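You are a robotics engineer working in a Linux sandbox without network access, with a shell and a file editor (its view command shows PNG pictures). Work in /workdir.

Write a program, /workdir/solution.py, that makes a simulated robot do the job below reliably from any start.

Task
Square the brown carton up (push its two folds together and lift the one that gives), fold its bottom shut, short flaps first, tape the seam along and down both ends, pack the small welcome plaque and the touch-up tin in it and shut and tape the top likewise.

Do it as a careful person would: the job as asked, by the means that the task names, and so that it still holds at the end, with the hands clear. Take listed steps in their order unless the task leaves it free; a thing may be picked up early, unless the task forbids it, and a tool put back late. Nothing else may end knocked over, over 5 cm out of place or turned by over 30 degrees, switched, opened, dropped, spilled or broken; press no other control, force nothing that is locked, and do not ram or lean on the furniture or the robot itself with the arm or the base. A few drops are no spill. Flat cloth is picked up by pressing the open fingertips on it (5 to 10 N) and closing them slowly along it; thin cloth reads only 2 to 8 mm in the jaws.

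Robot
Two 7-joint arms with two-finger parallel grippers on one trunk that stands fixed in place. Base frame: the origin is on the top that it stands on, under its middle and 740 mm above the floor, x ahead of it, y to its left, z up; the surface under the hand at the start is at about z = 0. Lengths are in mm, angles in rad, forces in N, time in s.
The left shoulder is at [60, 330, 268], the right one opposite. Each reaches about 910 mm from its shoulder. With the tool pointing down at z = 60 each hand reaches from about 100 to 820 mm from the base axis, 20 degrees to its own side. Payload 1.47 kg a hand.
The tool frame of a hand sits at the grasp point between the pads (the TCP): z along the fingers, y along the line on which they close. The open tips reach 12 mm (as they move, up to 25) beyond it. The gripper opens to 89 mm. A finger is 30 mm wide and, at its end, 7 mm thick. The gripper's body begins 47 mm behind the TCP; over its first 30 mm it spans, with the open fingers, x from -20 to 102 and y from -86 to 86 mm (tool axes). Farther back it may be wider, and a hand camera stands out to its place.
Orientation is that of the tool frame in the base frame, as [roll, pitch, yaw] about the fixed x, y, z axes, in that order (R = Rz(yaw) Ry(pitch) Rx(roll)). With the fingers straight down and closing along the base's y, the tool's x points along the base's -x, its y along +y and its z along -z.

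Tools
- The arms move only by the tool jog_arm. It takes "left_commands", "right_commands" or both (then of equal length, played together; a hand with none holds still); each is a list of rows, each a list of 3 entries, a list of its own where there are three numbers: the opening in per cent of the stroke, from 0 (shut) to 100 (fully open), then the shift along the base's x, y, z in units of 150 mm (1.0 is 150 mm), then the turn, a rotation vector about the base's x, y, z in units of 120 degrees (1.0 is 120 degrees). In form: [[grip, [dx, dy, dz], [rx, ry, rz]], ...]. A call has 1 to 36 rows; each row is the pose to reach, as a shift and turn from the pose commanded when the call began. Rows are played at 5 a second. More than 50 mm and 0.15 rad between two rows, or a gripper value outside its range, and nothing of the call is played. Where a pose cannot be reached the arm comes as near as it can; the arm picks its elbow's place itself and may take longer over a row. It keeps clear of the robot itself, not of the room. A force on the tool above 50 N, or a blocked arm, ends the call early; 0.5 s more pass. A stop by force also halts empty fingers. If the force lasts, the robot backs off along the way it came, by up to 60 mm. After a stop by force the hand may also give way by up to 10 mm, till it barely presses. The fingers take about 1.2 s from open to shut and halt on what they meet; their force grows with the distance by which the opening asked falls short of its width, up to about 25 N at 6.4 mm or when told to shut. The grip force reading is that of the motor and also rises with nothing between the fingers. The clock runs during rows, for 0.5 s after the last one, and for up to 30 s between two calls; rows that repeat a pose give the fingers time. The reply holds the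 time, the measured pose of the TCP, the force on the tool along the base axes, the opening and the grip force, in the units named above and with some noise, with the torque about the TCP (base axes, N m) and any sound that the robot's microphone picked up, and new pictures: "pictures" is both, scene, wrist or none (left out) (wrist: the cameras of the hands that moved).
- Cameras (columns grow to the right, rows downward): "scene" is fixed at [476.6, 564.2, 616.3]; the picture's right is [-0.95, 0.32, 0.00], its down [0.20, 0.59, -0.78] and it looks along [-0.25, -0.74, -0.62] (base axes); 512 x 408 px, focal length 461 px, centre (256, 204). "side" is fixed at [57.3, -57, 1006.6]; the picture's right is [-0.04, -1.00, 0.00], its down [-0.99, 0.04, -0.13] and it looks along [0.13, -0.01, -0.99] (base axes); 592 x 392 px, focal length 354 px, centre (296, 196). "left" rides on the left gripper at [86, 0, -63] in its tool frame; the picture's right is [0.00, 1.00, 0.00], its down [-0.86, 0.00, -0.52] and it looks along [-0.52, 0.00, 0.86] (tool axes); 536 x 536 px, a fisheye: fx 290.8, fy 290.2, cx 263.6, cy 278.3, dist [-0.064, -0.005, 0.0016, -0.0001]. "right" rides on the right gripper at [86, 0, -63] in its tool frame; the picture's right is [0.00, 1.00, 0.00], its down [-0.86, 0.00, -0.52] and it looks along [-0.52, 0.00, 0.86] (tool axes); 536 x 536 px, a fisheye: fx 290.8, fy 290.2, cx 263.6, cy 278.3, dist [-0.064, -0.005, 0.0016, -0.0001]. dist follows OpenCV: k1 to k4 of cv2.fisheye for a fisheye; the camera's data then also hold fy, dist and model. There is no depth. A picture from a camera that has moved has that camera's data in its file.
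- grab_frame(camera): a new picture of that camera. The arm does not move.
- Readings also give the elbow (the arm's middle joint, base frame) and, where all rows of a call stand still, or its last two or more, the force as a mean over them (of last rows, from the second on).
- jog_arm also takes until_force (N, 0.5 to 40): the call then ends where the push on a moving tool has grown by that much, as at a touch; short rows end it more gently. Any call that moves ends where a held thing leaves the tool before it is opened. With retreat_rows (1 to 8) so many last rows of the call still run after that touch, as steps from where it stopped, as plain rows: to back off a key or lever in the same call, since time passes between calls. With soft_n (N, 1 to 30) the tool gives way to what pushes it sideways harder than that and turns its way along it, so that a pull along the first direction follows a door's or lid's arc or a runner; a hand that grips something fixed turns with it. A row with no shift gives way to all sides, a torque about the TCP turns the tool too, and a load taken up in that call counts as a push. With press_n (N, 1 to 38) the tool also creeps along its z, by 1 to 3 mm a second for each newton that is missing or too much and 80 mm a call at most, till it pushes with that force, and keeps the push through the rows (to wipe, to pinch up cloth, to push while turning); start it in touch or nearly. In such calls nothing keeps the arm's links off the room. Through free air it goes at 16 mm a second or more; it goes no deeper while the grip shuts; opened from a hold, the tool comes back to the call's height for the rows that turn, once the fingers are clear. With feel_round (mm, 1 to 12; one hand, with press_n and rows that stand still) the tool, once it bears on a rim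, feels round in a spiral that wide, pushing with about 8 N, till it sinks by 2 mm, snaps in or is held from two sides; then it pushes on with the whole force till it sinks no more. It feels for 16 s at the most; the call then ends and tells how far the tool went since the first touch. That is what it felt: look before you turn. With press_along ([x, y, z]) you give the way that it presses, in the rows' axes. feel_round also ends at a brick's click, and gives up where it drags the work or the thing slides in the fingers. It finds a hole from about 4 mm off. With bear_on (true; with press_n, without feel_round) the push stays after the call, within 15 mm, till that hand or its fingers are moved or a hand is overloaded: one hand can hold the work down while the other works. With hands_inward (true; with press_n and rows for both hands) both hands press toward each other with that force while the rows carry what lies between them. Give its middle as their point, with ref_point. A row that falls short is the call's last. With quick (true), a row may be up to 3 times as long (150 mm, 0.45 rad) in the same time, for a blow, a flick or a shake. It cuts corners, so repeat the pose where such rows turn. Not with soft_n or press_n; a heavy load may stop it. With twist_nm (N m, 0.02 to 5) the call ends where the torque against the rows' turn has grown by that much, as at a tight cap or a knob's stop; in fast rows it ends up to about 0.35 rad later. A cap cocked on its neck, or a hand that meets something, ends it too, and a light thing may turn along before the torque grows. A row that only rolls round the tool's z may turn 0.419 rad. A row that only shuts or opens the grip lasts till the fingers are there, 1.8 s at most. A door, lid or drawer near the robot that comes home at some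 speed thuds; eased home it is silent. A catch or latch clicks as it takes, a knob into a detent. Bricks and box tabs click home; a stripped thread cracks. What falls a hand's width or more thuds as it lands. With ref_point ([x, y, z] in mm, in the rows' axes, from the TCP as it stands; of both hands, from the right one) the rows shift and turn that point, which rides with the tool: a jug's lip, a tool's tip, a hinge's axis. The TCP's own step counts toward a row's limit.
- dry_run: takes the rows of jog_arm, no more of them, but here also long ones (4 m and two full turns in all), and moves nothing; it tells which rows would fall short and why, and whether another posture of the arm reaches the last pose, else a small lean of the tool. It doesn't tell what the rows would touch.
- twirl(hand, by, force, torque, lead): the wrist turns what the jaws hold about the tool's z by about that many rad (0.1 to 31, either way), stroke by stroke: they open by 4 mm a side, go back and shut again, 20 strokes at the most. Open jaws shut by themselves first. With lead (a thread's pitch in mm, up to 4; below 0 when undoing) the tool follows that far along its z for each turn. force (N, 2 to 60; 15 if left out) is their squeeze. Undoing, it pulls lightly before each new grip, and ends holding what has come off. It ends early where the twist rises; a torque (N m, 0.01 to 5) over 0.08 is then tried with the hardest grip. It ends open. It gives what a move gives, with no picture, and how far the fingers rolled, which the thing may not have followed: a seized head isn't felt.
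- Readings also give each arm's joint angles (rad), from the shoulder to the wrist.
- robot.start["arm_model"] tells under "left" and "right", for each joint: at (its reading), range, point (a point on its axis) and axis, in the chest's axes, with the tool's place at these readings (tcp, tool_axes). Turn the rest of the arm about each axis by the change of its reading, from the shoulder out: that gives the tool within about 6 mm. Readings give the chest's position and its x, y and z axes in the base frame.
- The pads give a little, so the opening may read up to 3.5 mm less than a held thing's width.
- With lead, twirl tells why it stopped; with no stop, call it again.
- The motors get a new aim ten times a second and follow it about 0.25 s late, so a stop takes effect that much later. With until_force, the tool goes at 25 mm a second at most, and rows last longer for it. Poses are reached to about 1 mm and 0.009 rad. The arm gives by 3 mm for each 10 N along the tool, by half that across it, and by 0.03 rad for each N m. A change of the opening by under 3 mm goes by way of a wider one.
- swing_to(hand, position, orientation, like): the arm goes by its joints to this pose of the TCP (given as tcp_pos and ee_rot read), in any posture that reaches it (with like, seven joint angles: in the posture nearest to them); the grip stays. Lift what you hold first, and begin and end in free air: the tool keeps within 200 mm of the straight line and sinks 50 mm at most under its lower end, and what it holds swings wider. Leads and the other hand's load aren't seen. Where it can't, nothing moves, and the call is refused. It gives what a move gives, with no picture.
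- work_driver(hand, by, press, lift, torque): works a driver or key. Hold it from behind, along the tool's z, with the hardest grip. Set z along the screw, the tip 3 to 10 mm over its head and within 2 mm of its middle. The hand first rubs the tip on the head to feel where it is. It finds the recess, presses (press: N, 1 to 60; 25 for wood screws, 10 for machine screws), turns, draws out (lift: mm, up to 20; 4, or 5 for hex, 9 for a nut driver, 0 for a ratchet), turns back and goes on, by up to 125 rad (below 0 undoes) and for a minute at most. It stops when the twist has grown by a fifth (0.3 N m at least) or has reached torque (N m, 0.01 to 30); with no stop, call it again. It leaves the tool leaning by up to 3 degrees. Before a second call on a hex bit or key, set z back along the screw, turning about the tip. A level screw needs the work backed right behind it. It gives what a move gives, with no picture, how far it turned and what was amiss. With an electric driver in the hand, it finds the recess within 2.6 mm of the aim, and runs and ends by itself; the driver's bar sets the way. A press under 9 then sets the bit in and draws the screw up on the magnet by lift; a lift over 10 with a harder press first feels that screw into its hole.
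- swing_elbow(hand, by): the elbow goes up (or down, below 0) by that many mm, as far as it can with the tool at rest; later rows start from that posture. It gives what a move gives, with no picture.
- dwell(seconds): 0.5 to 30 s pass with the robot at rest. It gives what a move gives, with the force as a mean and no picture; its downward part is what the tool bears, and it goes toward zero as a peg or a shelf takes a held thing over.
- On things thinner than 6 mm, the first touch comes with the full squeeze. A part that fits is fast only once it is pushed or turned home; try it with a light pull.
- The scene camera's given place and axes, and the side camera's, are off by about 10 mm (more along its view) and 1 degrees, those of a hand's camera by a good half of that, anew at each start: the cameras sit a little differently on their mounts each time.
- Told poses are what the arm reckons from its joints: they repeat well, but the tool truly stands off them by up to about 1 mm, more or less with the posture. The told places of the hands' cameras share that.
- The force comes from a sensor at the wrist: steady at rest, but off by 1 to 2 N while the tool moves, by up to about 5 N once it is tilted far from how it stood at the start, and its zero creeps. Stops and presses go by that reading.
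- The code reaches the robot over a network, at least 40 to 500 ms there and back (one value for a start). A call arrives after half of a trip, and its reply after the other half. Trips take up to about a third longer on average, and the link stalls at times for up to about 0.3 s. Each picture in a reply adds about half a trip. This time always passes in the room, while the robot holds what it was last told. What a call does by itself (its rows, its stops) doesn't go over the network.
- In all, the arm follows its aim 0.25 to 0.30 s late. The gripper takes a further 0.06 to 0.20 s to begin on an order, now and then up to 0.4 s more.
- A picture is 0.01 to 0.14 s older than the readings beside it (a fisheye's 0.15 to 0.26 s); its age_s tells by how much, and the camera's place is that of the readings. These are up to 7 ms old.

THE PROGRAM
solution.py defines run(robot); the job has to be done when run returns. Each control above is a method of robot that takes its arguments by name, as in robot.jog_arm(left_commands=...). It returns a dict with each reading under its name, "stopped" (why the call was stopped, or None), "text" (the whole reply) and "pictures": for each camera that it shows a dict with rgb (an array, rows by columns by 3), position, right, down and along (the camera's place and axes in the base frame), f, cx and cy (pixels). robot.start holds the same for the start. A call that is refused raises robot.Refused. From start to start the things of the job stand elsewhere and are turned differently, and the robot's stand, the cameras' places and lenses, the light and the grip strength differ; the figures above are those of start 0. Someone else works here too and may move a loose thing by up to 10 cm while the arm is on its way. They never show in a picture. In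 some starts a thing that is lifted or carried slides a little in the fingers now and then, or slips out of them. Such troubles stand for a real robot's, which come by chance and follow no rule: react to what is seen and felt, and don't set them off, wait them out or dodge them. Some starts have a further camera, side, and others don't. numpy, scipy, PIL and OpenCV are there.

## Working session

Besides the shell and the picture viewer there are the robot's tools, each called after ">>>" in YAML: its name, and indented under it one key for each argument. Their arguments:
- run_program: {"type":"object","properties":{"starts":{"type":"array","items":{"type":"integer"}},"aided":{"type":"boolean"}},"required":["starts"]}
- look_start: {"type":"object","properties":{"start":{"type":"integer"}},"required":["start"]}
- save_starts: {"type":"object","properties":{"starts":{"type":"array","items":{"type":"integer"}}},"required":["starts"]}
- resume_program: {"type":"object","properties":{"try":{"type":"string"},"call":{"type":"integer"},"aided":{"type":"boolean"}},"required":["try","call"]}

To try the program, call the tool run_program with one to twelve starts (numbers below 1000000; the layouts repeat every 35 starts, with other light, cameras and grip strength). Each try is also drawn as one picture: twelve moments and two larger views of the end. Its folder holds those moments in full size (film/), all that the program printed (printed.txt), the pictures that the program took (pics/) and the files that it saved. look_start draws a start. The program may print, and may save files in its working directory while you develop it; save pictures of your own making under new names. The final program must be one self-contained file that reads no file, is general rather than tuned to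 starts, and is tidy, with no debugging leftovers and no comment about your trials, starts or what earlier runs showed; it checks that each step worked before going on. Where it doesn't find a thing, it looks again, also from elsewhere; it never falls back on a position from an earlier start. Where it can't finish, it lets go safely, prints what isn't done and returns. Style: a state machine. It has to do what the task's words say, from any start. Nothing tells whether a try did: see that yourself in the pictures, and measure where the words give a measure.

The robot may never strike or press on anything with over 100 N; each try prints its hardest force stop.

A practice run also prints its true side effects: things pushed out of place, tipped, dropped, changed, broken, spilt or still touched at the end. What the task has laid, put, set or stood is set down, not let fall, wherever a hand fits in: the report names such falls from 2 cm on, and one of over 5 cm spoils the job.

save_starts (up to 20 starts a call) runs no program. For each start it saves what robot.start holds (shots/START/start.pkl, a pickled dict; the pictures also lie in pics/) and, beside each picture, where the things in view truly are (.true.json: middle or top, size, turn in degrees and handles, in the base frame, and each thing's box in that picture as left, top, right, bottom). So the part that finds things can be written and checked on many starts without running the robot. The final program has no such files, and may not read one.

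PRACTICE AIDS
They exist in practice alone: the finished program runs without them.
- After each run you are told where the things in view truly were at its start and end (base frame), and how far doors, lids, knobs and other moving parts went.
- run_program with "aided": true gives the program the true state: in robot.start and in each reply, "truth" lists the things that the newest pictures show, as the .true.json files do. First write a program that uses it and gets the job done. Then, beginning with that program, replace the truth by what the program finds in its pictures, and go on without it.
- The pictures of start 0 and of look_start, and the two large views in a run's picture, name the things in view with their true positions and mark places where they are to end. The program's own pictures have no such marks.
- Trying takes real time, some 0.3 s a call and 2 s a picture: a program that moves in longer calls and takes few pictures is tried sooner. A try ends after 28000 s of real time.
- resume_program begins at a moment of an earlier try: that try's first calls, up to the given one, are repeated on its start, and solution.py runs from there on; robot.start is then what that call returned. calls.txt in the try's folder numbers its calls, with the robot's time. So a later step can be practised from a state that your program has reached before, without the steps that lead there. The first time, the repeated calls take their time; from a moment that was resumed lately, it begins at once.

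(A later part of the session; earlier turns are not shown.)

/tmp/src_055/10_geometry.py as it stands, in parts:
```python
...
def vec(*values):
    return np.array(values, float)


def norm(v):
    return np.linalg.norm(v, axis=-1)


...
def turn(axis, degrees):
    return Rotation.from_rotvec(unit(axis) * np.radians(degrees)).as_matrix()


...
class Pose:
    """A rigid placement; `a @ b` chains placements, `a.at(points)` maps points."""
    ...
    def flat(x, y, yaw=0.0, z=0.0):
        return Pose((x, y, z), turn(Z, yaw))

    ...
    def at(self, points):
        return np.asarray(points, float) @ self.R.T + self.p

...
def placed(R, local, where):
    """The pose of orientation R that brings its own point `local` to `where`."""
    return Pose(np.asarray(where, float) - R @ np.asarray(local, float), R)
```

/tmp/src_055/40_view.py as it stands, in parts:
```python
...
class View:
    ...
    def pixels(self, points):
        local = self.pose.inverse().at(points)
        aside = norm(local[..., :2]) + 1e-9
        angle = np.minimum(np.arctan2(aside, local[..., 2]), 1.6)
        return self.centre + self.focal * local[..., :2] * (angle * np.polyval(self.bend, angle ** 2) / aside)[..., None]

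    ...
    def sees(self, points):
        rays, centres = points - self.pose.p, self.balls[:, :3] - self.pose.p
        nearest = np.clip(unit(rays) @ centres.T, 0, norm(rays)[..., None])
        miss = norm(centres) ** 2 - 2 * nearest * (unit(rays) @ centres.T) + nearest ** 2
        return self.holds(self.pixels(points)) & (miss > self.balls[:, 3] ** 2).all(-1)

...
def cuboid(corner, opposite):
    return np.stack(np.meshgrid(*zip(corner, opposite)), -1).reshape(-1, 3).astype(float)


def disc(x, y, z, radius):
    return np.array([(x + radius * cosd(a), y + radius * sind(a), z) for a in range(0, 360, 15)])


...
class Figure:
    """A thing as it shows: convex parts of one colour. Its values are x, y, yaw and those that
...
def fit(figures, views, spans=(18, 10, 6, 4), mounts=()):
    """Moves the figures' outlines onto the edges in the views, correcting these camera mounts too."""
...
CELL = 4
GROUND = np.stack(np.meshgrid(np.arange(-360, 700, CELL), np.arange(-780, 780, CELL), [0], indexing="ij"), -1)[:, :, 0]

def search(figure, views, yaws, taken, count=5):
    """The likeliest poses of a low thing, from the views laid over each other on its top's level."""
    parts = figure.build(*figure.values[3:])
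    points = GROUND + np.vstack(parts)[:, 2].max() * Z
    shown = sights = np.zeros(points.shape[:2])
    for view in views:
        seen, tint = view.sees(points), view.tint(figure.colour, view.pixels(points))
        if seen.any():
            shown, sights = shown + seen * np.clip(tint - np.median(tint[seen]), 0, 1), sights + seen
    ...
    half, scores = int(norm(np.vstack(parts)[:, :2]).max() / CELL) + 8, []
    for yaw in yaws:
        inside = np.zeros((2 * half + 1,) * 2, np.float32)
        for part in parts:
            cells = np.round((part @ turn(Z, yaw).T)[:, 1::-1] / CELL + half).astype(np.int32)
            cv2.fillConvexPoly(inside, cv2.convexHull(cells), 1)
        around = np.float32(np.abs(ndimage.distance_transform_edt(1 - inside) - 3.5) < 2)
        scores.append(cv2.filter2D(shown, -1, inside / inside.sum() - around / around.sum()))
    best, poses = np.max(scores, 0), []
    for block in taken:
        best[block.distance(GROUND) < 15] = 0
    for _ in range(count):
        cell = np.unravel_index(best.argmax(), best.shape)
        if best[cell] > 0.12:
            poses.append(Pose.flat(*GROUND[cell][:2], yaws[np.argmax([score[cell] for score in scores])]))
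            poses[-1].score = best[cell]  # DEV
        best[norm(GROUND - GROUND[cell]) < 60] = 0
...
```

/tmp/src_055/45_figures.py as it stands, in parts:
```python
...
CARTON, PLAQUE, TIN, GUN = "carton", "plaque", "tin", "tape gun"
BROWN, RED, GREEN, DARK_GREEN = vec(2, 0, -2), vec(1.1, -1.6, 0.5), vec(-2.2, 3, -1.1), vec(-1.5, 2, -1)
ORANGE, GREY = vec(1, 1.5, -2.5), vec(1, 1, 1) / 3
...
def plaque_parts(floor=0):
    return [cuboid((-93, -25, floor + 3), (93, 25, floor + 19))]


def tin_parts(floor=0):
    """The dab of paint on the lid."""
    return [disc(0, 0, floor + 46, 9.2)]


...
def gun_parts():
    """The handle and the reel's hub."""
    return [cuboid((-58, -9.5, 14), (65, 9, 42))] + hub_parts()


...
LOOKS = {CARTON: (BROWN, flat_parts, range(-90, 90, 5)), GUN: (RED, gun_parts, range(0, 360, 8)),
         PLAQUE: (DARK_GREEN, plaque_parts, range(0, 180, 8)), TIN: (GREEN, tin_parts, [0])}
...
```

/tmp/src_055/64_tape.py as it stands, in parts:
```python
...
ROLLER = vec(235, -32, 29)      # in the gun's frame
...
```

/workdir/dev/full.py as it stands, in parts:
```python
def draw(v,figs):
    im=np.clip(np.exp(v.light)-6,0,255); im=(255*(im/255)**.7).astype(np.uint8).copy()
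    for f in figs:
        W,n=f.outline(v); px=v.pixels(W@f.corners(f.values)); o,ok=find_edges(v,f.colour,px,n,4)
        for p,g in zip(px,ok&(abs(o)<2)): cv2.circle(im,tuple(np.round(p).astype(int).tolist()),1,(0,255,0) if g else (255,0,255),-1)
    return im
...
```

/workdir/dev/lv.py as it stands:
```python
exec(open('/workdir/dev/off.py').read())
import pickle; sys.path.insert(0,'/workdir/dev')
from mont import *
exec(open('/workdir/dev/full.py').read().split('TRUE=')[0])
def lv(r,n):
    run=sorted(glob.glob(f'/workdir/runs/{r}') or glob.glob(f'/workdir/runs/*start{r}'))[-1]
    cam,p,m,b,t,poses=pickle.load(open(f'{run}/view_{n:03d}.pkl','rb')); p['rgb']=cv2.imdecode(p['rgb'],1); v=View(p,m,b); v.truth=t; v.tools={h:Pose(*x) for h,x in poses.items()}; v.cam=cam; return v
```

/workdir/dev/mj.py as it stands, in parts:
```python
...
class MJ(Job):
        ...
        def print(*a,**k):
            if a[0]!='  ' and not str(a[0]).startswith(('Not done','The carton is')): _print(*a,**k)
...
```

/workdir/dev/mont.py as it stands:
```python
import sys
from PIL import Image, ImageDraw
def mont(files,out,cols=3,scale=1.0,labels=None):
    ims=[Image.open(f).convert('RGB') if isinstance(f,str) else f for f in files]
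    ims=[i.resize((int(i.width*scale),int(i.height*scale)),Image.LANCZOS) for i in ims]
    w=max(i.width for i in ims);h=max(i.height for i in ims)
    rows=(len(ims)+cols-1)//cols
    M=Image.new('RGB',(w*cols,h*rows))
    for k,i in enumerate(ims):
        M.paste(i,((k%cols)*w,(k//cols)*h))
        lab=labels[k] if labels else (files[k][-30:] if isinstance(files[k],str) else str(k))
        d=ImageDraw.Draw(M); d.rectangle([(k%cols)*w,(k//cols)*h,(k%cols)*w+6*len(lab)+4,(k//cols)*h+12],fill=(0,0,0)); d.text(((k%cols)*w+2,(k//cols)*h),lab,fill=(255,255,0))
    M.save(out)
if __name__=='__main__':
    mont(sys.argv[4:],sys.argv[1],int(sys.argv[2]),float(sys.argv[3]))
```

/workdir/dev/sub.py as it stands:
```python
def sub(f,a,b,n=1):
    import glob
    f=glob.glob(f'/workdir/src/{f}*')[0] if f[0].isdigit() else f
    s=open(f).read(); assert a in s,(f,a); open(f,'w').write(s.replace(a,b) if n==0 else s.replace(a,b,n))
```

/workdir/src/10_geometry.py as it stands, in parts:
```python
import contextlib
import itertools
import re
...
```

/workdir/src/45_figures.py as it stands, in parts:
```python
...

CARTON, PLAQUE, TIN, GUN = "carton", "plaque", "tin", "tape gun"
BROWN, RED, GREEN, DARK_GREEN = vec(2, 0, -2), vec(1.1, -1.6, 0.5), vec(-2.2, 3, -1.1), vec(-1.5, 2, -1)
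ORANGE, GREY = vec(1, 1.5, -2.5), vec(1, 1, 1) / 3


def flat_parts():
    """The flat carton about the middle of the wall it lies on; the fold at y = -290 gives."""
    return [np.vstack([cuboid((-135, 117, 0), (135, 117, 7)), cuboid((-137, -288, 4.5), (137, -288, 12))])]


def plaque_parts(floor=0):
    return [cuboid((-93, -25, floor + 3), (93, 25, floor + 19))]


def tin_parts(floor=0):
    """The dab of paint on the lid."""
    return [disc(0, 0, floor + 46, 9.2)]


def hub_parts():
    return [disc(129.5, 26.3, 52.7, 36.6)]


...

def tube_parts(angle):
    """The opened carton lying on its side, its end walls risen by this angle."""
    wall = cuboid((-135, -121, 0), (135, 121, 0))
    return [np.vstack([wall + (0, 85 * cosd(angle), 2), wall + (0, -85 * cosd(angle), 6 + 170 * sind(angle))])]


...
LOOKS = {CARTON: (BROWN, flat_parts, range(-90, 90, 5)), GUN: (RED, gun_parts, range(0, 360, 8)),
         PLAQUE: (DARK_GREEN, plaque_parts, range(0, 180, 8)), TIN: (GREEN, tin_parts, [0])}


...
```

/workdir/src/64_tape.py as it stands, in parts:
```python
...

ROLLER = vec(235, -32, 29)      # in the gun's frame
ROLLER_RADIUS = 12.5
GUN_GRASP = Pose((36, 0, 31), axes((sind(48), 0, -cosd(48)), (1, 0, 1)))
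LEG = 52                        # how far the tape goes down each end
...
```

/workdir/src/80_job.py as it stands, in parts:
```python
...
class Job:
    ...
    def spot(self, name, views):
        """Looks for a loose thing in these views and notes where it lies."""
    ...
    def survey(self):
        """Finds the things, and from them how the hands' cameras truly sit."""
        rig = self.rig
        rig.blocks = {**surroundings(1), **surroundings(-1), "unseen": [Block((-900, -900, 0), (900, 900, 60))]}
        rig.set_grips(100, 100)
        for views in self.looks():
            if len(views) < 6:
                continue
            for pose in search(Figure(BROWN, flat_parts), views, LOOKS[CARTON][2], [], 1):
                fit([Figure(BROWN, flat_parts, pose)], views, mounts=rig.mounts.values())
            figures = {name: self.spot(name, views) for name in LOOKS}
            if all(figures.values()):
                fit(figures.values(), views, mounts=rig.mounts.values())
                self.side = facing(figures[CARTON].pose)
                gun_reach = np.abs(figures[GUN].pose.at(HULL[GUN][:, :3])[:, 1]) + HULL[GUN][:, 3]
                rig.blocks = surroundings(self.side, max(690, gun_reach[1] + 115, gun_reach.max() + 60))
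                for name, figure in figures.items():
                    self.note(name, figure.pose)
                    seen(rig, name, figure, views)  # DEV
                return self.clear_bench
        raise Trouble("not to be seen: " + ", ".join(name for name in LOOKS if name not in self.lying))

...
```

View /tmp/a.png

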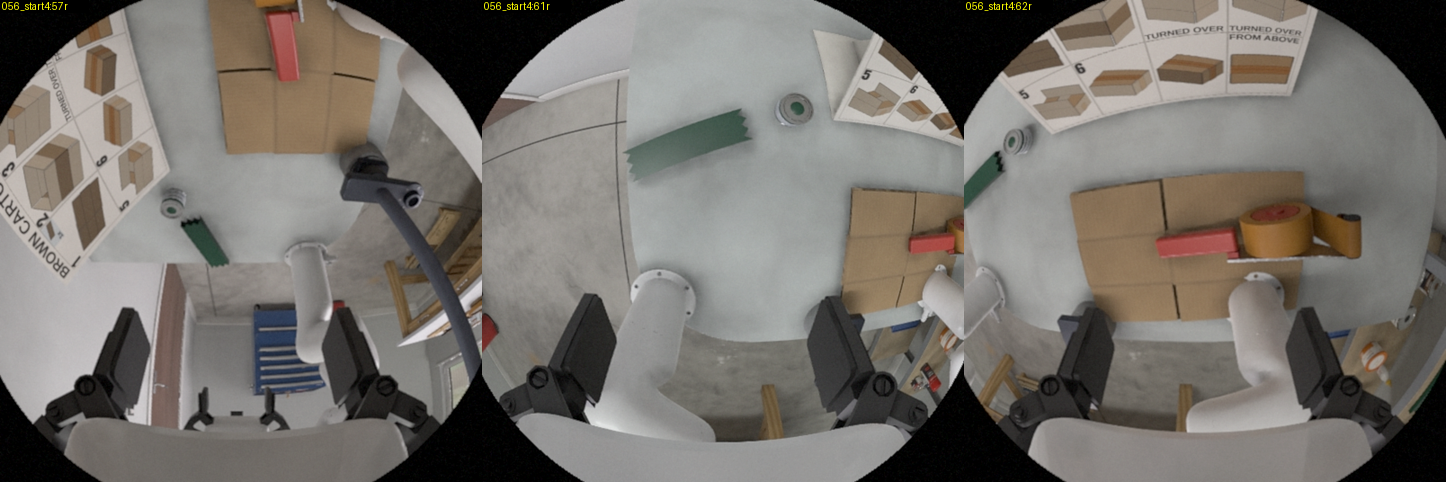

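```bash
cd /workdir && cat > /tmp/e.py <<'E'
exec(open('dev/sub.py').read())
s=open('src/40_view.py').read()
a=s.index('def search('); b=s.index('    best, poses = np.max(scores')
s=s[:a]+'''def likeness(part, colour, views, yaws):
    """For each yaw and place, how well a part stands out there in the views laid over each other on its level."""
    points = GROUND + (part[:, 2].max() + part[:, 2].mean()) / 2 * Z
    shown = sights = np.zeros(points.shape[:2])
    for view in views:
        seen, tint = view.sees(points), view.tint(colour, view.pixels(points))
        if seen.any():
            shown, sights = shown + seen * np.clip(tint - np.median(tint[seen]), 0, 1), sights + seen
    shown = np.float32(shown / (sights + 0.5))
    half, scores = int(norm(part[:, :2]).max() / CELL) + 8, []
    for yaw in yaws:
        inside = np.zeros((2 * half + 1,) * 2, np.float32)
        cells = np.round((part @ turn(Z, yaw).T)[:, 1::-1] / CELL + half).astype(np.int32)
        cv2.fillConvexPoly(inside, cv2.convexHull(cells), 1)
        around = np.float32(np.abs(ndimage.distance_transform_edt(1 - inside) - 3.5) < 2)
        scores.append(cv2.filter2D(shown, -1, inside / inside.sum() - around / around.sum()))
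    return scores


def search(figure, views, yaws, taken, count=5):
    """The likeliest poses of a thing on the table."""
    scores = np.mean([likeness(part, figure.colour, views, yaws) for part in figure.build()], 0)
'''+s[b:]
open('src/40_view.py','w').write(s)
sub('45','''def tube_parts(angle):''','''def fallen_parts(stance):
    """The gun's handle and reel in one of its stances."""
    reel = np.vstack([disc(*REEL[:2], z, 53) for z in (5, 53)])
    return [stance.at(part) for part in (gun_parts()[0], reel)]


def tube_parts(angle):''')
sub('45','disc(129.5, 26.3, 52.7, 36.6)','disc(*REEL[:2], 52.7, 36.6)')
sub('45','''ORANGE, GREY = vec(1, 1.5, -2.5), vec(1, 1, 1) / 3
''','''ORANGE, GREY = vec(1, 1.5, -2.5), vec(1, 1, 1) / 3
REEL = vec(129.5, 26.3, 29)     # in the gun's frame
# The other ways in which a fallen gun can rest: its pose over the spot under its reel.
ON_NOSE, FACE_DOWN = "tape gun on its nose", "upturned tape gun"
STANCES = {name: placed(turn(Y, pitch) @ turn(X, roll), REEL, height * Z) for name, pitch, roll, height in (
    (ON_NOSE, 48, -90, 54), ("tape gun on its handle", -20, -90, 54), ("tape gun on its roller", 186, -90, 60),
    (FACE_DOWN, 0, 180, 25))}
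''')
sub('45','''TIN: (GREEN, tin_parts, [0])}
''','''TIN: (GREEN, tin_parts, [0]),
         **{name: (BROWN / 3, functools.partial(fallen_parts, stance), range(0, 360, 10))
            for name, stance in STANCES.items()}}
''')
sub('45','''def plaque_parts(floor=0):
    return [cuboid((-93, -25, floor + 3), (93, 25, floor + 19))]''','''def plaque_parts():
    return [cuboid((-93, -25, 3), (93, 25, 19))]''')
sub('45','def tin_parts(floor=0):','def tin_parts():'); sub('45','floor + 46','46')
sub('10','import itertools','import functools\nimport itertools')
sub('80','''            figures = {name: self.spot(name, views) for name in LOOKS}''','''            figures = {name: self.spot(name, views) for name in THINGS}''')
sub('80','for name in LOOKS if name not in self.lying','for name in THINGS if name not in self.lying')
sub('45','CARTON, PLAQUE, TIN, GUN = "carton", "plaque", "tin", "tape gun"','THINGS = CARTON, GUN, PLAQUE, TIN = "carton", "tape gun", "plaque", "tin"')
E
python3 /tmp/e.py; cat dev/off.py; cat > dev/t_fall.py <<'E'
exec(open('/workdir/dev/lv.py').read())
import time
for r,ns in (('055_start1076',[242,243,247,248,252,253]),('056_start4',[56,57,61,62,66,67]),('056_start3',[59,60,64,65,69,70]),('055_start1078',None)):
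    if ns is None: ns=[int(f[-7:-4]) for f in sorted(glob.glob(f'/workdir/runs/{r}/view_*'))[:6]]
    vs=[lv(r,n) for n in ns]
    print(r,[(t['handles'],t['yaw']) for v in vs for t in v.truth if 'gun' in t['name']][:1])
    for k in (4,6):
        for name in (GUN,*STANCES):
            t=time.time(); c,p,y=LOOKS[name]; out=[]
            for pose in search(Figure(c,p),vs[:k],y,[],2):
                f=Figure(c,p,pose); fit([f],vs[:k]); out.append(f'{pose.score:.2f} {pose.p[:2]} {pose.yaw:.0f} -> {f.values.round()} {f.match:.2f}/{f.seen}')
            print(' ',k,name[-8:],*out,f'{time.time()-t:.1f}s',sep=' | ')
E
export OMP_NUM_THREADS=1; python3 dev/t_fall.py
```

```text
import glob,time,sys
for f in sorted(glob.glob('/workdir/src/[1-8]*.py')): exec(open(f).read())
exec(open('/workdir/dev/room.py').read())
np.set_printoptions(precision=2,suppress=True,linewidth=200)
HOME=vec(0.5,-0.5,0,2.2,0,1.4,-1)
def check(tag,hand,poses,extra=JAW_BALLS,other=None,side=1,now=HOME):
    sp=Space(hand,extra,other,sum(room(side).values(),[])); sp.report=None
    t=time.time(); S=sp.postures(poses,now); print(tag,hand,len(S),sp.report and [tuple(float(x) for x in r) for r in sp.report],S[0][1] if S else '',round(time.time()-t,1)); return S
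055_start1076 [([[181.0, -279.0, 168.0]], -84.0)]
  | 4 | tape gun | 0.19 [-260. -432.] -152 -> [-315. -485. -142.] 0.23/57 | 0.18 [-336. -388.] -112 -> [-379. -443. -117.] 0.20/40 | 1.6s
  | 4 | its nose | 0.24 [ 176. -340.] -90 -> [ 183. -346.  -88.] 0.57/155 | 0.16 [-148.  668.] -40 -> [-195.  702.  -42.] 0.32/56 | 1.4s
  | 4 | s handle | 0.18 [ 140. -280.] 110 -> [ 132. -277.  108.] 0.17/184 | 0.18 [ 192. -388.] -60 -> [ 185. -391.  -60.] 0.15/181 | 1.4s
  | 4 | s roller | 0.19 [ 140. -488.] 90 -> [ 137. -487.   89.] 0.22/139 | 0.19 [-344. -504.] 50 -> [-357. -520.   42.] 0.26/62 | 1.3s
  | 4 | tape gun | 0.17 [ 164. -356.] -40 -> [ 162. -353.  -36.] 0.16/177 | 0.17 [ 164. -416.] -60 -> [ 165. -409.  -51.] 0.14/163 | 1.3s
  | 6 | tape gun | 0.19 [-260. -432.] -152 -> [-315. -485. -142.] 0.23/57 | 0.18 [-336. -388.] -112 -> [-379. -443. -117.] 0.20/40 | 1.7s
  | 6 | its nose | 0.23 [ 180. -336.] -90 -> [ 182. -345.  -88.] 0.56/223 | 0.16 [-148.  668.] -40 -> [-195.  702.  -42.] 0.32/56 | 1.9s
  | 6 | s handle | 0.21 [ 192. -388.] -60 -> [ 183. -393.  -61.] 0.16/270 | 0.20 [ 140. -280.] 110 -> [ 138. -278.  106.] 0.16/271 | 1.9s
  | 6 | s roller | 0.22 [ 196. -376.] 130 -> [ 196. -371.  130.] 0.12/284 | 0.20 [ 176. -316.] -80 -> [ 174. -322.  -73.] 0.17/221 | 1.8s
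  | 6 | tape gun | 0.20 [ 184. -408.] -50 -> [ 182. -400.  -44.] 0.13/247 | 0.18 [ 160. -352.] -40 -> [ 160. -355.  -38.] 0.16/239 | 1.8s
056_start4 [([[191.0, -217.0, 46.0]], -76.0)]
  | 4 | tape gun | 0.33 [ 188. -216.] -80 -> [ 182. -220.  -85.] 0.35/188 | 0.29 [ 188. -304.] 80 -> [ 181. -297.   84.] 0.18/193 | 1.4s
  | 4 | its nose | 0.25 [ 224. -420.] -110 -> [ 217. -449. -109.] 0.31/85 | 0.23 [ 224. -360.] -110 -> [ 221. -370. -105.] 0.25/128 | 1.4s
  | 4 | s handle | 0.25 [ 220. -428.] -80 -> [ 213. -444.  -80.] 0.25/161 | 0.22 [ 228. -576.] -90 -> [ 232. -514.  -90.] 0.23/120 | 1.3s
  | 4 | s roller | 0.24 [ 220. -424.] 100 -> [ 222. -437.  105.] 0.25/168 | 0.22 [ 228. -352.] -100 -> [ 218. -345.  -91.] 0.39/124 | 1.3s
  | 4 | tape gun | 0.21 [ 208. -484.] -90 -> [ 221. -483.  -85.] 0.20/139 | 0.20 [ 212. -340.] 90 -> [ 218. -344.   83.] 0.31/140 | 1.3s
  | 6 | tape gun | 0.33 [ 188. -220.] -80 -> [ 182. -219.  -86.] 0.30/283 | 0.27 [ 188. -300.] 80 -> [ 181. -295.   84.] 0.15/293 | 1.9s
  | 6 | its nose | 0.32 [ 228. -416.] -100 -> [ 217. -442. -103.] 0.27/136 | 0.24 [ 216. -284.] 110 -> [ 217. -308.  109.] 0.27/287 | 1.7s
  | 6 | s handle | 0.27 [ 224. -404.] -80 -> [ 220. -352.  -77.] 0.52/323 | 0.25 [ 224. -344.] 90 -> [ 218. -346.   98.] 0.39/195 | 1.7s
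  | 6 | s roller | 0.27 [ 224. -396.] -90 -> [ 222. -360.  -90.] 0.28/174 | 0.24 [ 220. -336.] -90 -> [ 219. -344.  -82.] 0.43/194 | 1.6s
  | 6 | tape gun | 0.21 [ 224. -492.] -80 -> [ 220. -489.  -86.] 0.18/208 | 0.20 [ 220. -368.] 100 -> [ 219. -356.   98.] 0.20/212 | 1.7s
056_start3 [([[152.0, -422.0, 168.0]], -114.0)]
  | 4 | tape gun | 0.26 [-156.  648.] 120 -> [-151.  648.  124.] 0.36/11 | 0.22 [-260. -492.] -152 -> [-259. -497. -148.] 0.23/61 | 1.3s
  | 4 | its nose | 0.22 [ 144. -460.] -100 -> [ 122. -483. -114.] 0.69/86 | 0.20 [ 148. -400.] -100 -> [ 143. -408. -103.] 0.23/111 | 1.4s
  | 4 | s handle | 0.23 [ 128. -472.] 80 -> [ 123. -484.   69.] 0.54/83 | 0.23 [ 144. -404.] 80 -> [ 144. -408.   75.] 0.19/102 | 1.2s
  | 4 | s roller | 0.25 [-120.  544.] 110 -> [-97. 555. 113.] 0.23/13 | 0.21 [ 148. -388.] -100 -> [ 144. -402. -105.] 0.24/101 | 1.3s
  | 4 | tape gun | 0.19 [-172.  776.] 110 -> [-178.  790.  110.] 0.15/27 | 0.18 [ 132. -456.] 90 -> [ 107. -513.   97.] 0.30/84 | 1.2s
  | 6 | tape gun | 0.26 [-156.  648.] 120 -> [-151.  648.  124.] 0.36/11 | 0.22 [-260. -492.] -152 -> [-259. -497. -148.] 0.23/61 | 1.7s
  | 6 | its nose | 0.23 [ 140. -452.] -110 -> [ 123. -483. -114.] 0.74/109 | 0.18 [-344. -564.] -130 -> [-407. -638. -135.] 0.30/46 | 1.7s
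  | 6 | s handle | 0.24 [ 132. -464.] 80 -> [ 124. -483.   67.] 0.63/103 | 0.23 [ 144. -404.] 80 -> [ 154. -410.   71.] 0.12/139 | 1.6s
  | 6 | s roller | 0.25 [-120.  544.] 110 -> [-97. 555. 113.] 0.23/13 | 0.23 [ 136. -460.] -100 -> [ 127. -480. -111.] 0.58/105 | 1.6s
  | 6 | tape gun | 0.19 [-172.  776.] 110 -> [-178.  790.  110.] 0.15/27 | 0.18 [ 128. -480.] 90 -> [ 104. -501.   99.] 0.26/107 | 1.6s
055_start1078 [([[98.0, -573.0, 29.0]], 18.0)]
  | 4 | tape gun | 0.49 [  96. -576.] 16 -> [ 102. -583.   19.] 0.66/79 | 0.30 [  84. -516.] -8 -> [ 102. -582.   19.] 0.65/79 | 1.3s
  | 4 | its nose | 0.19 [ 220. -460.] -120 -> [ 208. -484. -131.] 0.31/94 | 0.19 [-220. -340.] -120 -> [-217. -344. -122.] 0.14/64 | 1.2s
  | 4 | s handle | 0.17 [-344. -496.] -130 -> [-363. -519. -125.] 0.23/62 | 0.16 [ 432. -192.] 100 -> [ 418. -196.  107.] 0.27/207 | 1.2s
  | 4 | s roller | 0.20 [ 220. -464.] -130 -> [ 212. -480. -133.] 0.35/94 | 0.18 [-344. -496.] 50 -> [-355. -514.   42.] 0.28/61 | 1.3s
  | 4 | tape gun | 0.27 [ 208. -540.] 30 -> [ 216. -516.   37.] 0.48/102 | 0.17 [  76. -560.] -170 -> [  70. -546. -178.] 0.21/98 | 1.2s
  | 6 | tape gun | 0.51 [  96. -580.] 16 -> [  99. -584.   19.] 0.49/109 | 0.31 [ 340. -556.] 152 -> [ 343. -549.  154.] 0.26/153 | 1.7s
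  | 6 | its nose | 0.19 [ 208. -464.] -120 -> [ 202. -492. -130.] 0.25/155 | 0.19 [-220. -340.] -120 -> [-217. -344. -122.] 0.14/64 | 1.8s
  | 6 | s handle | 0.18 [ 228. -460.] 150 -> [ 221. -495.  167.] 0.28/200 | 0.17 [ 428. -188.] 100 -> [ 417. -199.  107.] 0.22/332 | 1.8s
  | 6 | s roller | 0.21 [ 216. -468.] -130 -> [ 209. -491. -138.] 0.35/141 | 0.18 [ 424. -220.] -70 -> [ 417. -197.  -71.] 0.20/307 | 1.7s
  | 6 | tape gun | 0.29 [ 204. -544.] 30 -> [ 210. -522.   36.] 0.48/146 | 0.18 [  76. -560.] -170 -> [  73. -545. -179.] 0.23/135 | 1.7s
```

```bash
cd /workdir && cat > dev/t_fall2.py <<'E'
exec(open('/workdir/dev/lv.py').read())
ims=[]
for r,ns,name,pose in (('055_start1076',[248,253,258],ON_NOSE,(183,-346,-84)),('056_start4',[62,67,72],'tape gun on its handle',(220,-352,-77)),('056_start3',[65,75,85],ON_NOSE,(123,-483,-114))):
    vs=[lv(r,n) for n in ns]; c,p,y=LOOKS[name]
    if '4' in r[-1]: p0=p; p=lambda: [x+9*Z for x in p0()]
    f=Figure(c,p,Pose.flat(*pose)); fit([f],vs); print(f.values,f.match,(f.pose@STANCES[name]).at((0,0,29)))
    for v in vs:
        im=draw(v,[f]); x,y=np.clip(v.pixels(f.pose.at((0,0,70))),120,416).astype(int); ims.append(Image.fromarray(im[y-120:y+120,x-120:x+120]))
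mont(ims,'/tmp/a.png',3,1.7,['']*9)
E
export OMP_NUM_THREADS=1; python3 dev/t_fall2.py
```

```text
[ 188.31 -345.23  -84.41] 0.6008403361344538 [ 181.78 -278.44  167.84]
[ 221.14 -341.8   -77.11] 0.5736434108527132 [ 191.98 -214.41   34.42]
[ 122.95 -481.57 -115.09] 0.6387434554973822 [ 151.41 -420.79  167.84]
```

View /tmp/a.png

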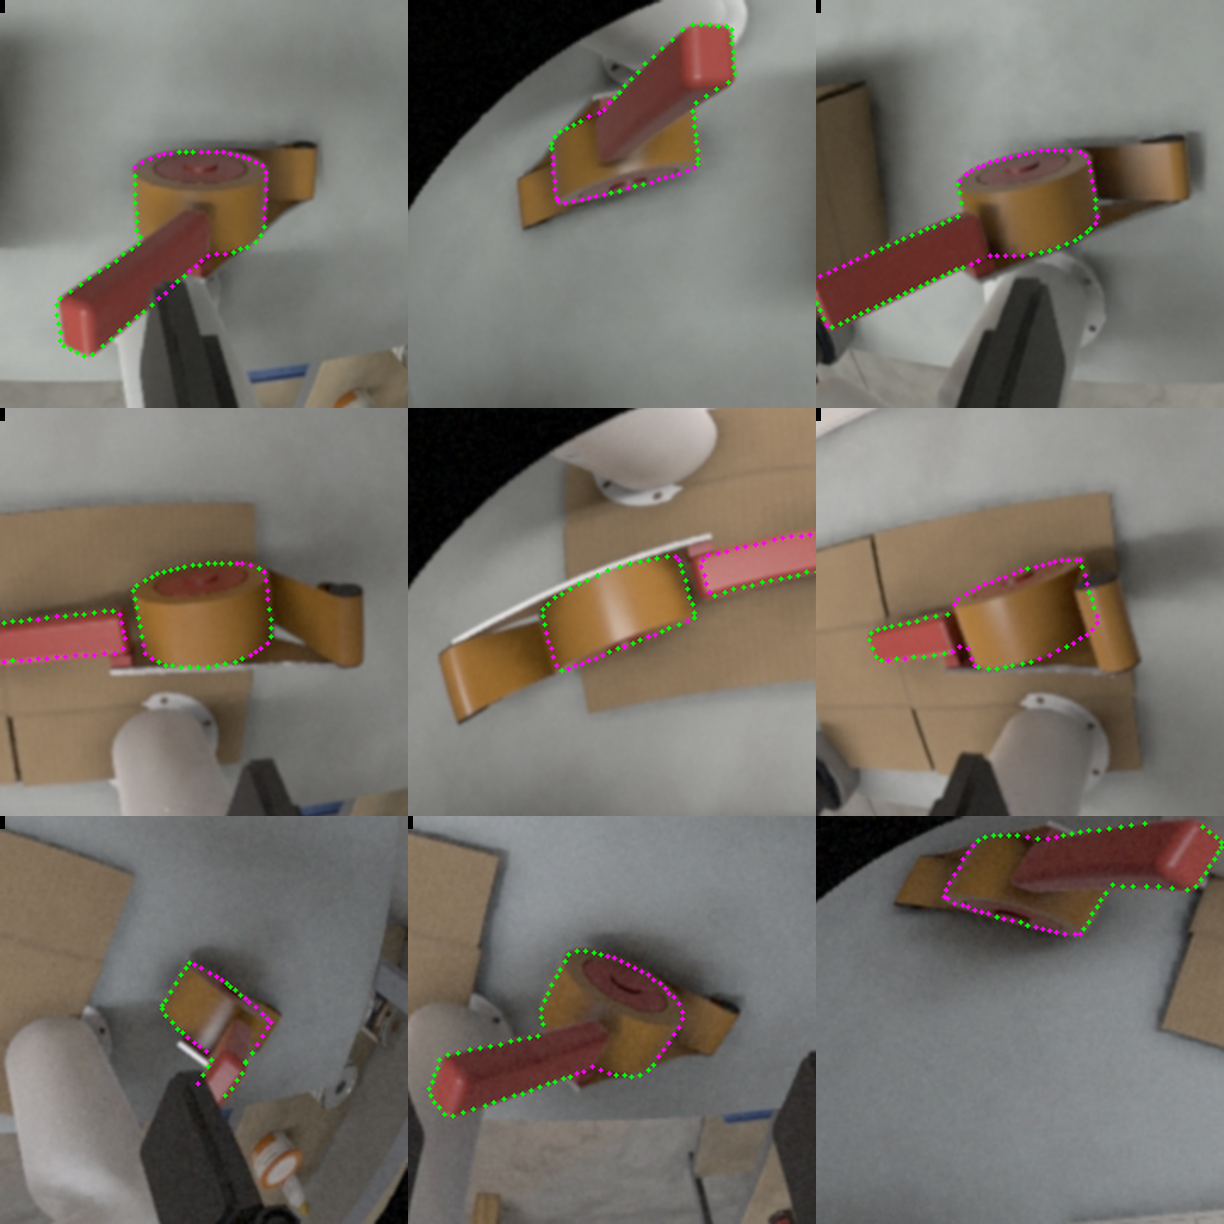

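```bash
cd /workdir && cat > /tmp/e.py <<'E'
exec(open('dev/sub.py').read())
sub('45','''    """The gun's handle and reel in one of its stances."""
    reel = np.vstack([disc(*REEL[:2], z, 53) for z in (5, 53)])
    return [stance.at(part) for part in (gun_parts()[0], reel)]''','''    """The gun's handle, its reel and the tape from there round the roller, in one of its stances."""
    reel = np.vstack([disc(*REEL[:2], z, 53) for z in (5, 52)])
    tape = np.vstack([[(169, 61, z), *disc(*ROLLER[:2], z, ROLLER_RADIUS)[::3]] for z in (5, 52)])
    return [stance.at(part) for part in (gun_parts()[0], reel, tape)]''')
sub('45','''REEL = vec(129.5, 26.3, 29)     # in the gun's frame
''','''REEL, ROLLER = vec(129.5, 26.3, 29), vec(235, -32, 29)      # their middles in the gun's frame
ROLLER_RADIUS = 12.5
''')
sub('64','''ROLLER = vec(235, -32, 29)      # in the gun's frame
ROLLER_RADIUS = 12.5
''','')
sub('45','BROWN / 3','BROWN / 2')
E
python3 /tmp/e.py; export OMP_NUM_THREADS=1; python3 dev/t_fall2.py; sed -i 's/for k in (4,6)/for k in (6,)/; s/y,\[\],2)/y,[],1)/' dev/t_fall.py; python3 dev/t_fall.py; grep -n -A6 'JAW_BALLS =' src/20_arms.py; cat dev/mj.py | head -70
```

```text
[ 188.67 -345.    -84.16] 0.8477508650519031 [ 181.85 -278.24  167.84]
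[ 221.73 -342.97  -76.92] 0.7069486404833837 [ 192.15 -215.67   34.42]
[ 124.22 -481.84 -114.11] 0.8222222222222222 [ 151.63 -420.59  167.84]
055_start1076 [([[181.0, -279.0, 168.0]], -84.0)]
  | 6 | tape gun | 0.19 [-260. -432.] -152 -> [-315. -485. -142.] 0.23/57 | 1.8s
  | 6 | its nose | 0.27 [ 184. -344.] -80 -> [ 189. -345.  -84.] 0.69/259 | 2.4s
  | 6 | s handle | 0.23 [ 484. -156.] 120 -> [ 485. -163.  117.] 0.27/391 | 2.4s
  | 6 | s roller | 0.24 [ 160. -332.] 120 -> [ 182. -344.  120.] 0.19/344 | 2.5s
  | 6 | tape gun | 0.22 [ 160. -332.] -100 -> [ 163. -338.  -94.] 0.18/357 | 2.4s
056_start4 [([[191.0, -217.0, 46.0]], -76.0)]
  | 6 | tape gun | 0.33 [ 188. -220.] -80 -> [ 182. -219.  -86.] 0.30/283 | 1.8s
  | 6 | its nose | 0.32 [ 228. -416.] -100 -> [ 220. -415. -101.] 0.31/173 | 2.6s
  | 6 | s handle | 0.37 [ 220. -348.] -80 -> [ 220. -348.  -77.] 0.69/397 | 2.4s
  | 6 | s roller | 0.29 [ 220. -404.] 100 -> [ 227. -412.  105.] 0.26/300 | 2.5s
  | 6 | tape gun | 0.19 [ 184. -340.] -80 -> [ 195. -351.  -77.] 0.30/376 | 2.3s
056_start3 [([[152.0, -422.0, 168.0]], -114.0)]
  | 6 | tape gun | 0.26 [-156.  648.] 120 -> [-151.  648.  124.] 0.36/11 | 1.7s
  | 6 | its nose | 0.37 [ 144. -444.] -110 -> [ 124. -483. -114.] 0.85/114 | 2.5s
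  | 6 | s handle | 0.29 [ 148. -448.] 70 -> [ 125. -484.   69.] 0.55/113 | 2.3s
  | 6 | s roller | 0.32 [ 124. -528.] -100 -> [ 127. -482. -111.] 0.32/174 | 2.5s
  | 6 | tape gun | 0.22 [-200.  776.] -100 -> [-186.  798. -109.] 0.20/40 | 2.4s
055_start1078 [([[98.0, -573.0, 29.0]], 18.0)]
  | 6 | tape gun | 0.51 [  96. -580.] 16 -> [  99. -584.   19.] 0.49/109 | 1.8s
  | 6 | its nose | 0.26 [ 216. -460.] -120 -> [ 203. -493. -129.] 0.25/162 | 2.5s
  | 6 | s handle | 0.23 [ 416. -196.] 110 -> [ 415. -199.  108.] 0.22/405 | 2.5s
  | 6 | s roller | 0.24 [ 440. -228.] 90 -> [ 453. -233.   92.] 0.22/427 | 2.4s
  | 6 | tape gun | 0.29 [ 200. -548.] 30 -> [ 209. -522.   36.] 0.37/193 | 2.5s
19:JAW_BALLS = np.array([(0, 66, -62, 22), (0, -66, -62, 22), (0, 50, -25, 18), (0, -50, -25, 18),
20-                      (0, 48, -3, 15), (0, -48, -3, 15)], float)
21-CAMERA = Pose((86, 0, -63), turn(Y, -31.1))     # z: its view; x: up in its picture
22-
23-
24-def joint_signs(hand):
25-    """The left arm is the mirror image of the right one."""
exec(open('/workdir/dev/mock.py').read())
import pickle
def seen(*a): pass
def need(c,m): pass
def holds(*a): return True
def tape_share(*a): return 1
def log(*a):
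    global STATE
    if a[0]=='STATE': STATE=a[1]
    if a[0] in('ROWS','DEVIATES') and '-r' in sys.argv: print(STATE,*a,tool_pose(a[1],a[3]).p.round())
Taper.settle=lambda s:setattr(s,'felt',np.zeros(3))
Taper.sighted_grasp=lambda s:GUN_GRASP
Rig.bear=lambda *a,**k:True
Rig.picture=lambda s,c:None
TR=pickle.load(open('/workdir/dev/truth.pkl','rb'))
def layout(s):
    T=TR[s]; o={}
    c=T.get('brown carton'); i=T.get('brown carton inside')
    o[CARTON]=Pose.flat(*c['centre'][:2],c['yaw']+90) if c else Pose.flat(*i['top'][:2],i['yaw']+90)@Pose((45,0,0))
    turned=cosd(o[CARTON].yaw)<0
    for n,k,d in ((PLAQUE,'small welcome plaque',(280,180,60)),(TIN,'touch-up tin',(110,170,0)),(GUN,'red tape gun',(265,470,190) if turned else (60,-570,0))):
        t=T.get(k); o[n]=Pose.flat(*(t['handles'][0] if 'handles' in t else t['centre'])[:2],t['yaw']) if t else Pose.flat(*d)
    for (n,k),v in pickle.load(open('/workdir/dev/seen.pkl','rb')).items():
        if n==s: o[k]=Pose.flat(*v)
    if s==16: o[GUN]=Pose.flat(234,544,186)
    if s==27: o[GUN]=Pose.flat(215,535,200)
    return o
class MJ(Job):
    def __init__(s,n,noise=0):
        st=pickle.load(open(f'/workdir/shots/{n%35}/start.pkl','rb')); s.rng=np.random.default_rng(n); s.noise=noise
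        m=Mock(st['left_joint angles'],st['right_joint angles']); Job.__init__(s,m); m.rig=s.rig; s.true=layout(n%35); s.ATTEMPTS=1; s.rig.random=s.rng
    def jit(s): return Pose.flat(*s.rng.uniform(-1,1,3)*(1,1,.3)*s.noise)
    def spot(s,name,views):
        P=(s.lying.get(name) or s.true[name])@(s.jit() if name==CARTON else Pose()); s.note(name,P); return Figure(BROWN,flat_parts,P)
    def still_there(s,*a): return True
    def locate_carton(s,figure_at,shapes):
        for views in s.looks(): break
        f=figure_at(s.box@s.jit(),shapes[0])
        if len(f.values)==4: f.values[1]-=25*s.side; f.values[3]=90-18*s.side
        s.box=f.pose.shifted(s.box.p[2]*Z); s.rig.blocks[CARTON]=[Block(*bounds(f.build(*f.values[3:])),f.pose)]; return f.values[3:],views
def search(*a): return []
def fit(*a,**k): pass
if os.path.exists('/workdir/dev/mj2.py') if (os:=__import__('os')) else 0: exec(open('/workdir/dev/mj2.py').read())
if __name__=='__main__':
    LOUD='-v' in sys.argv
    if '-w' not in sys.argv:
        _print=print
        def print(*a,**k):
            if a[0]!='  ' and not str(a[0]).startswith(('Not done','The carton is')): _print(*a,**k)
    for n in [int(a) for a in sys.argv[2:] if a[0]!='-']:
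        t=time.time(); j=MJ(n,float(sys.argv[1])); j.run(); print('start',n,'ended in',STATE,j.end,'calls',j.rig.robot.n,'swings',j.rig.robot.sw,'carried',j.rig.robot.hi if '-r' in sys.argv else max(j.rig.robot.hi+[0]),'cpu %.0f'%(time.time()-t),flush=True)
```

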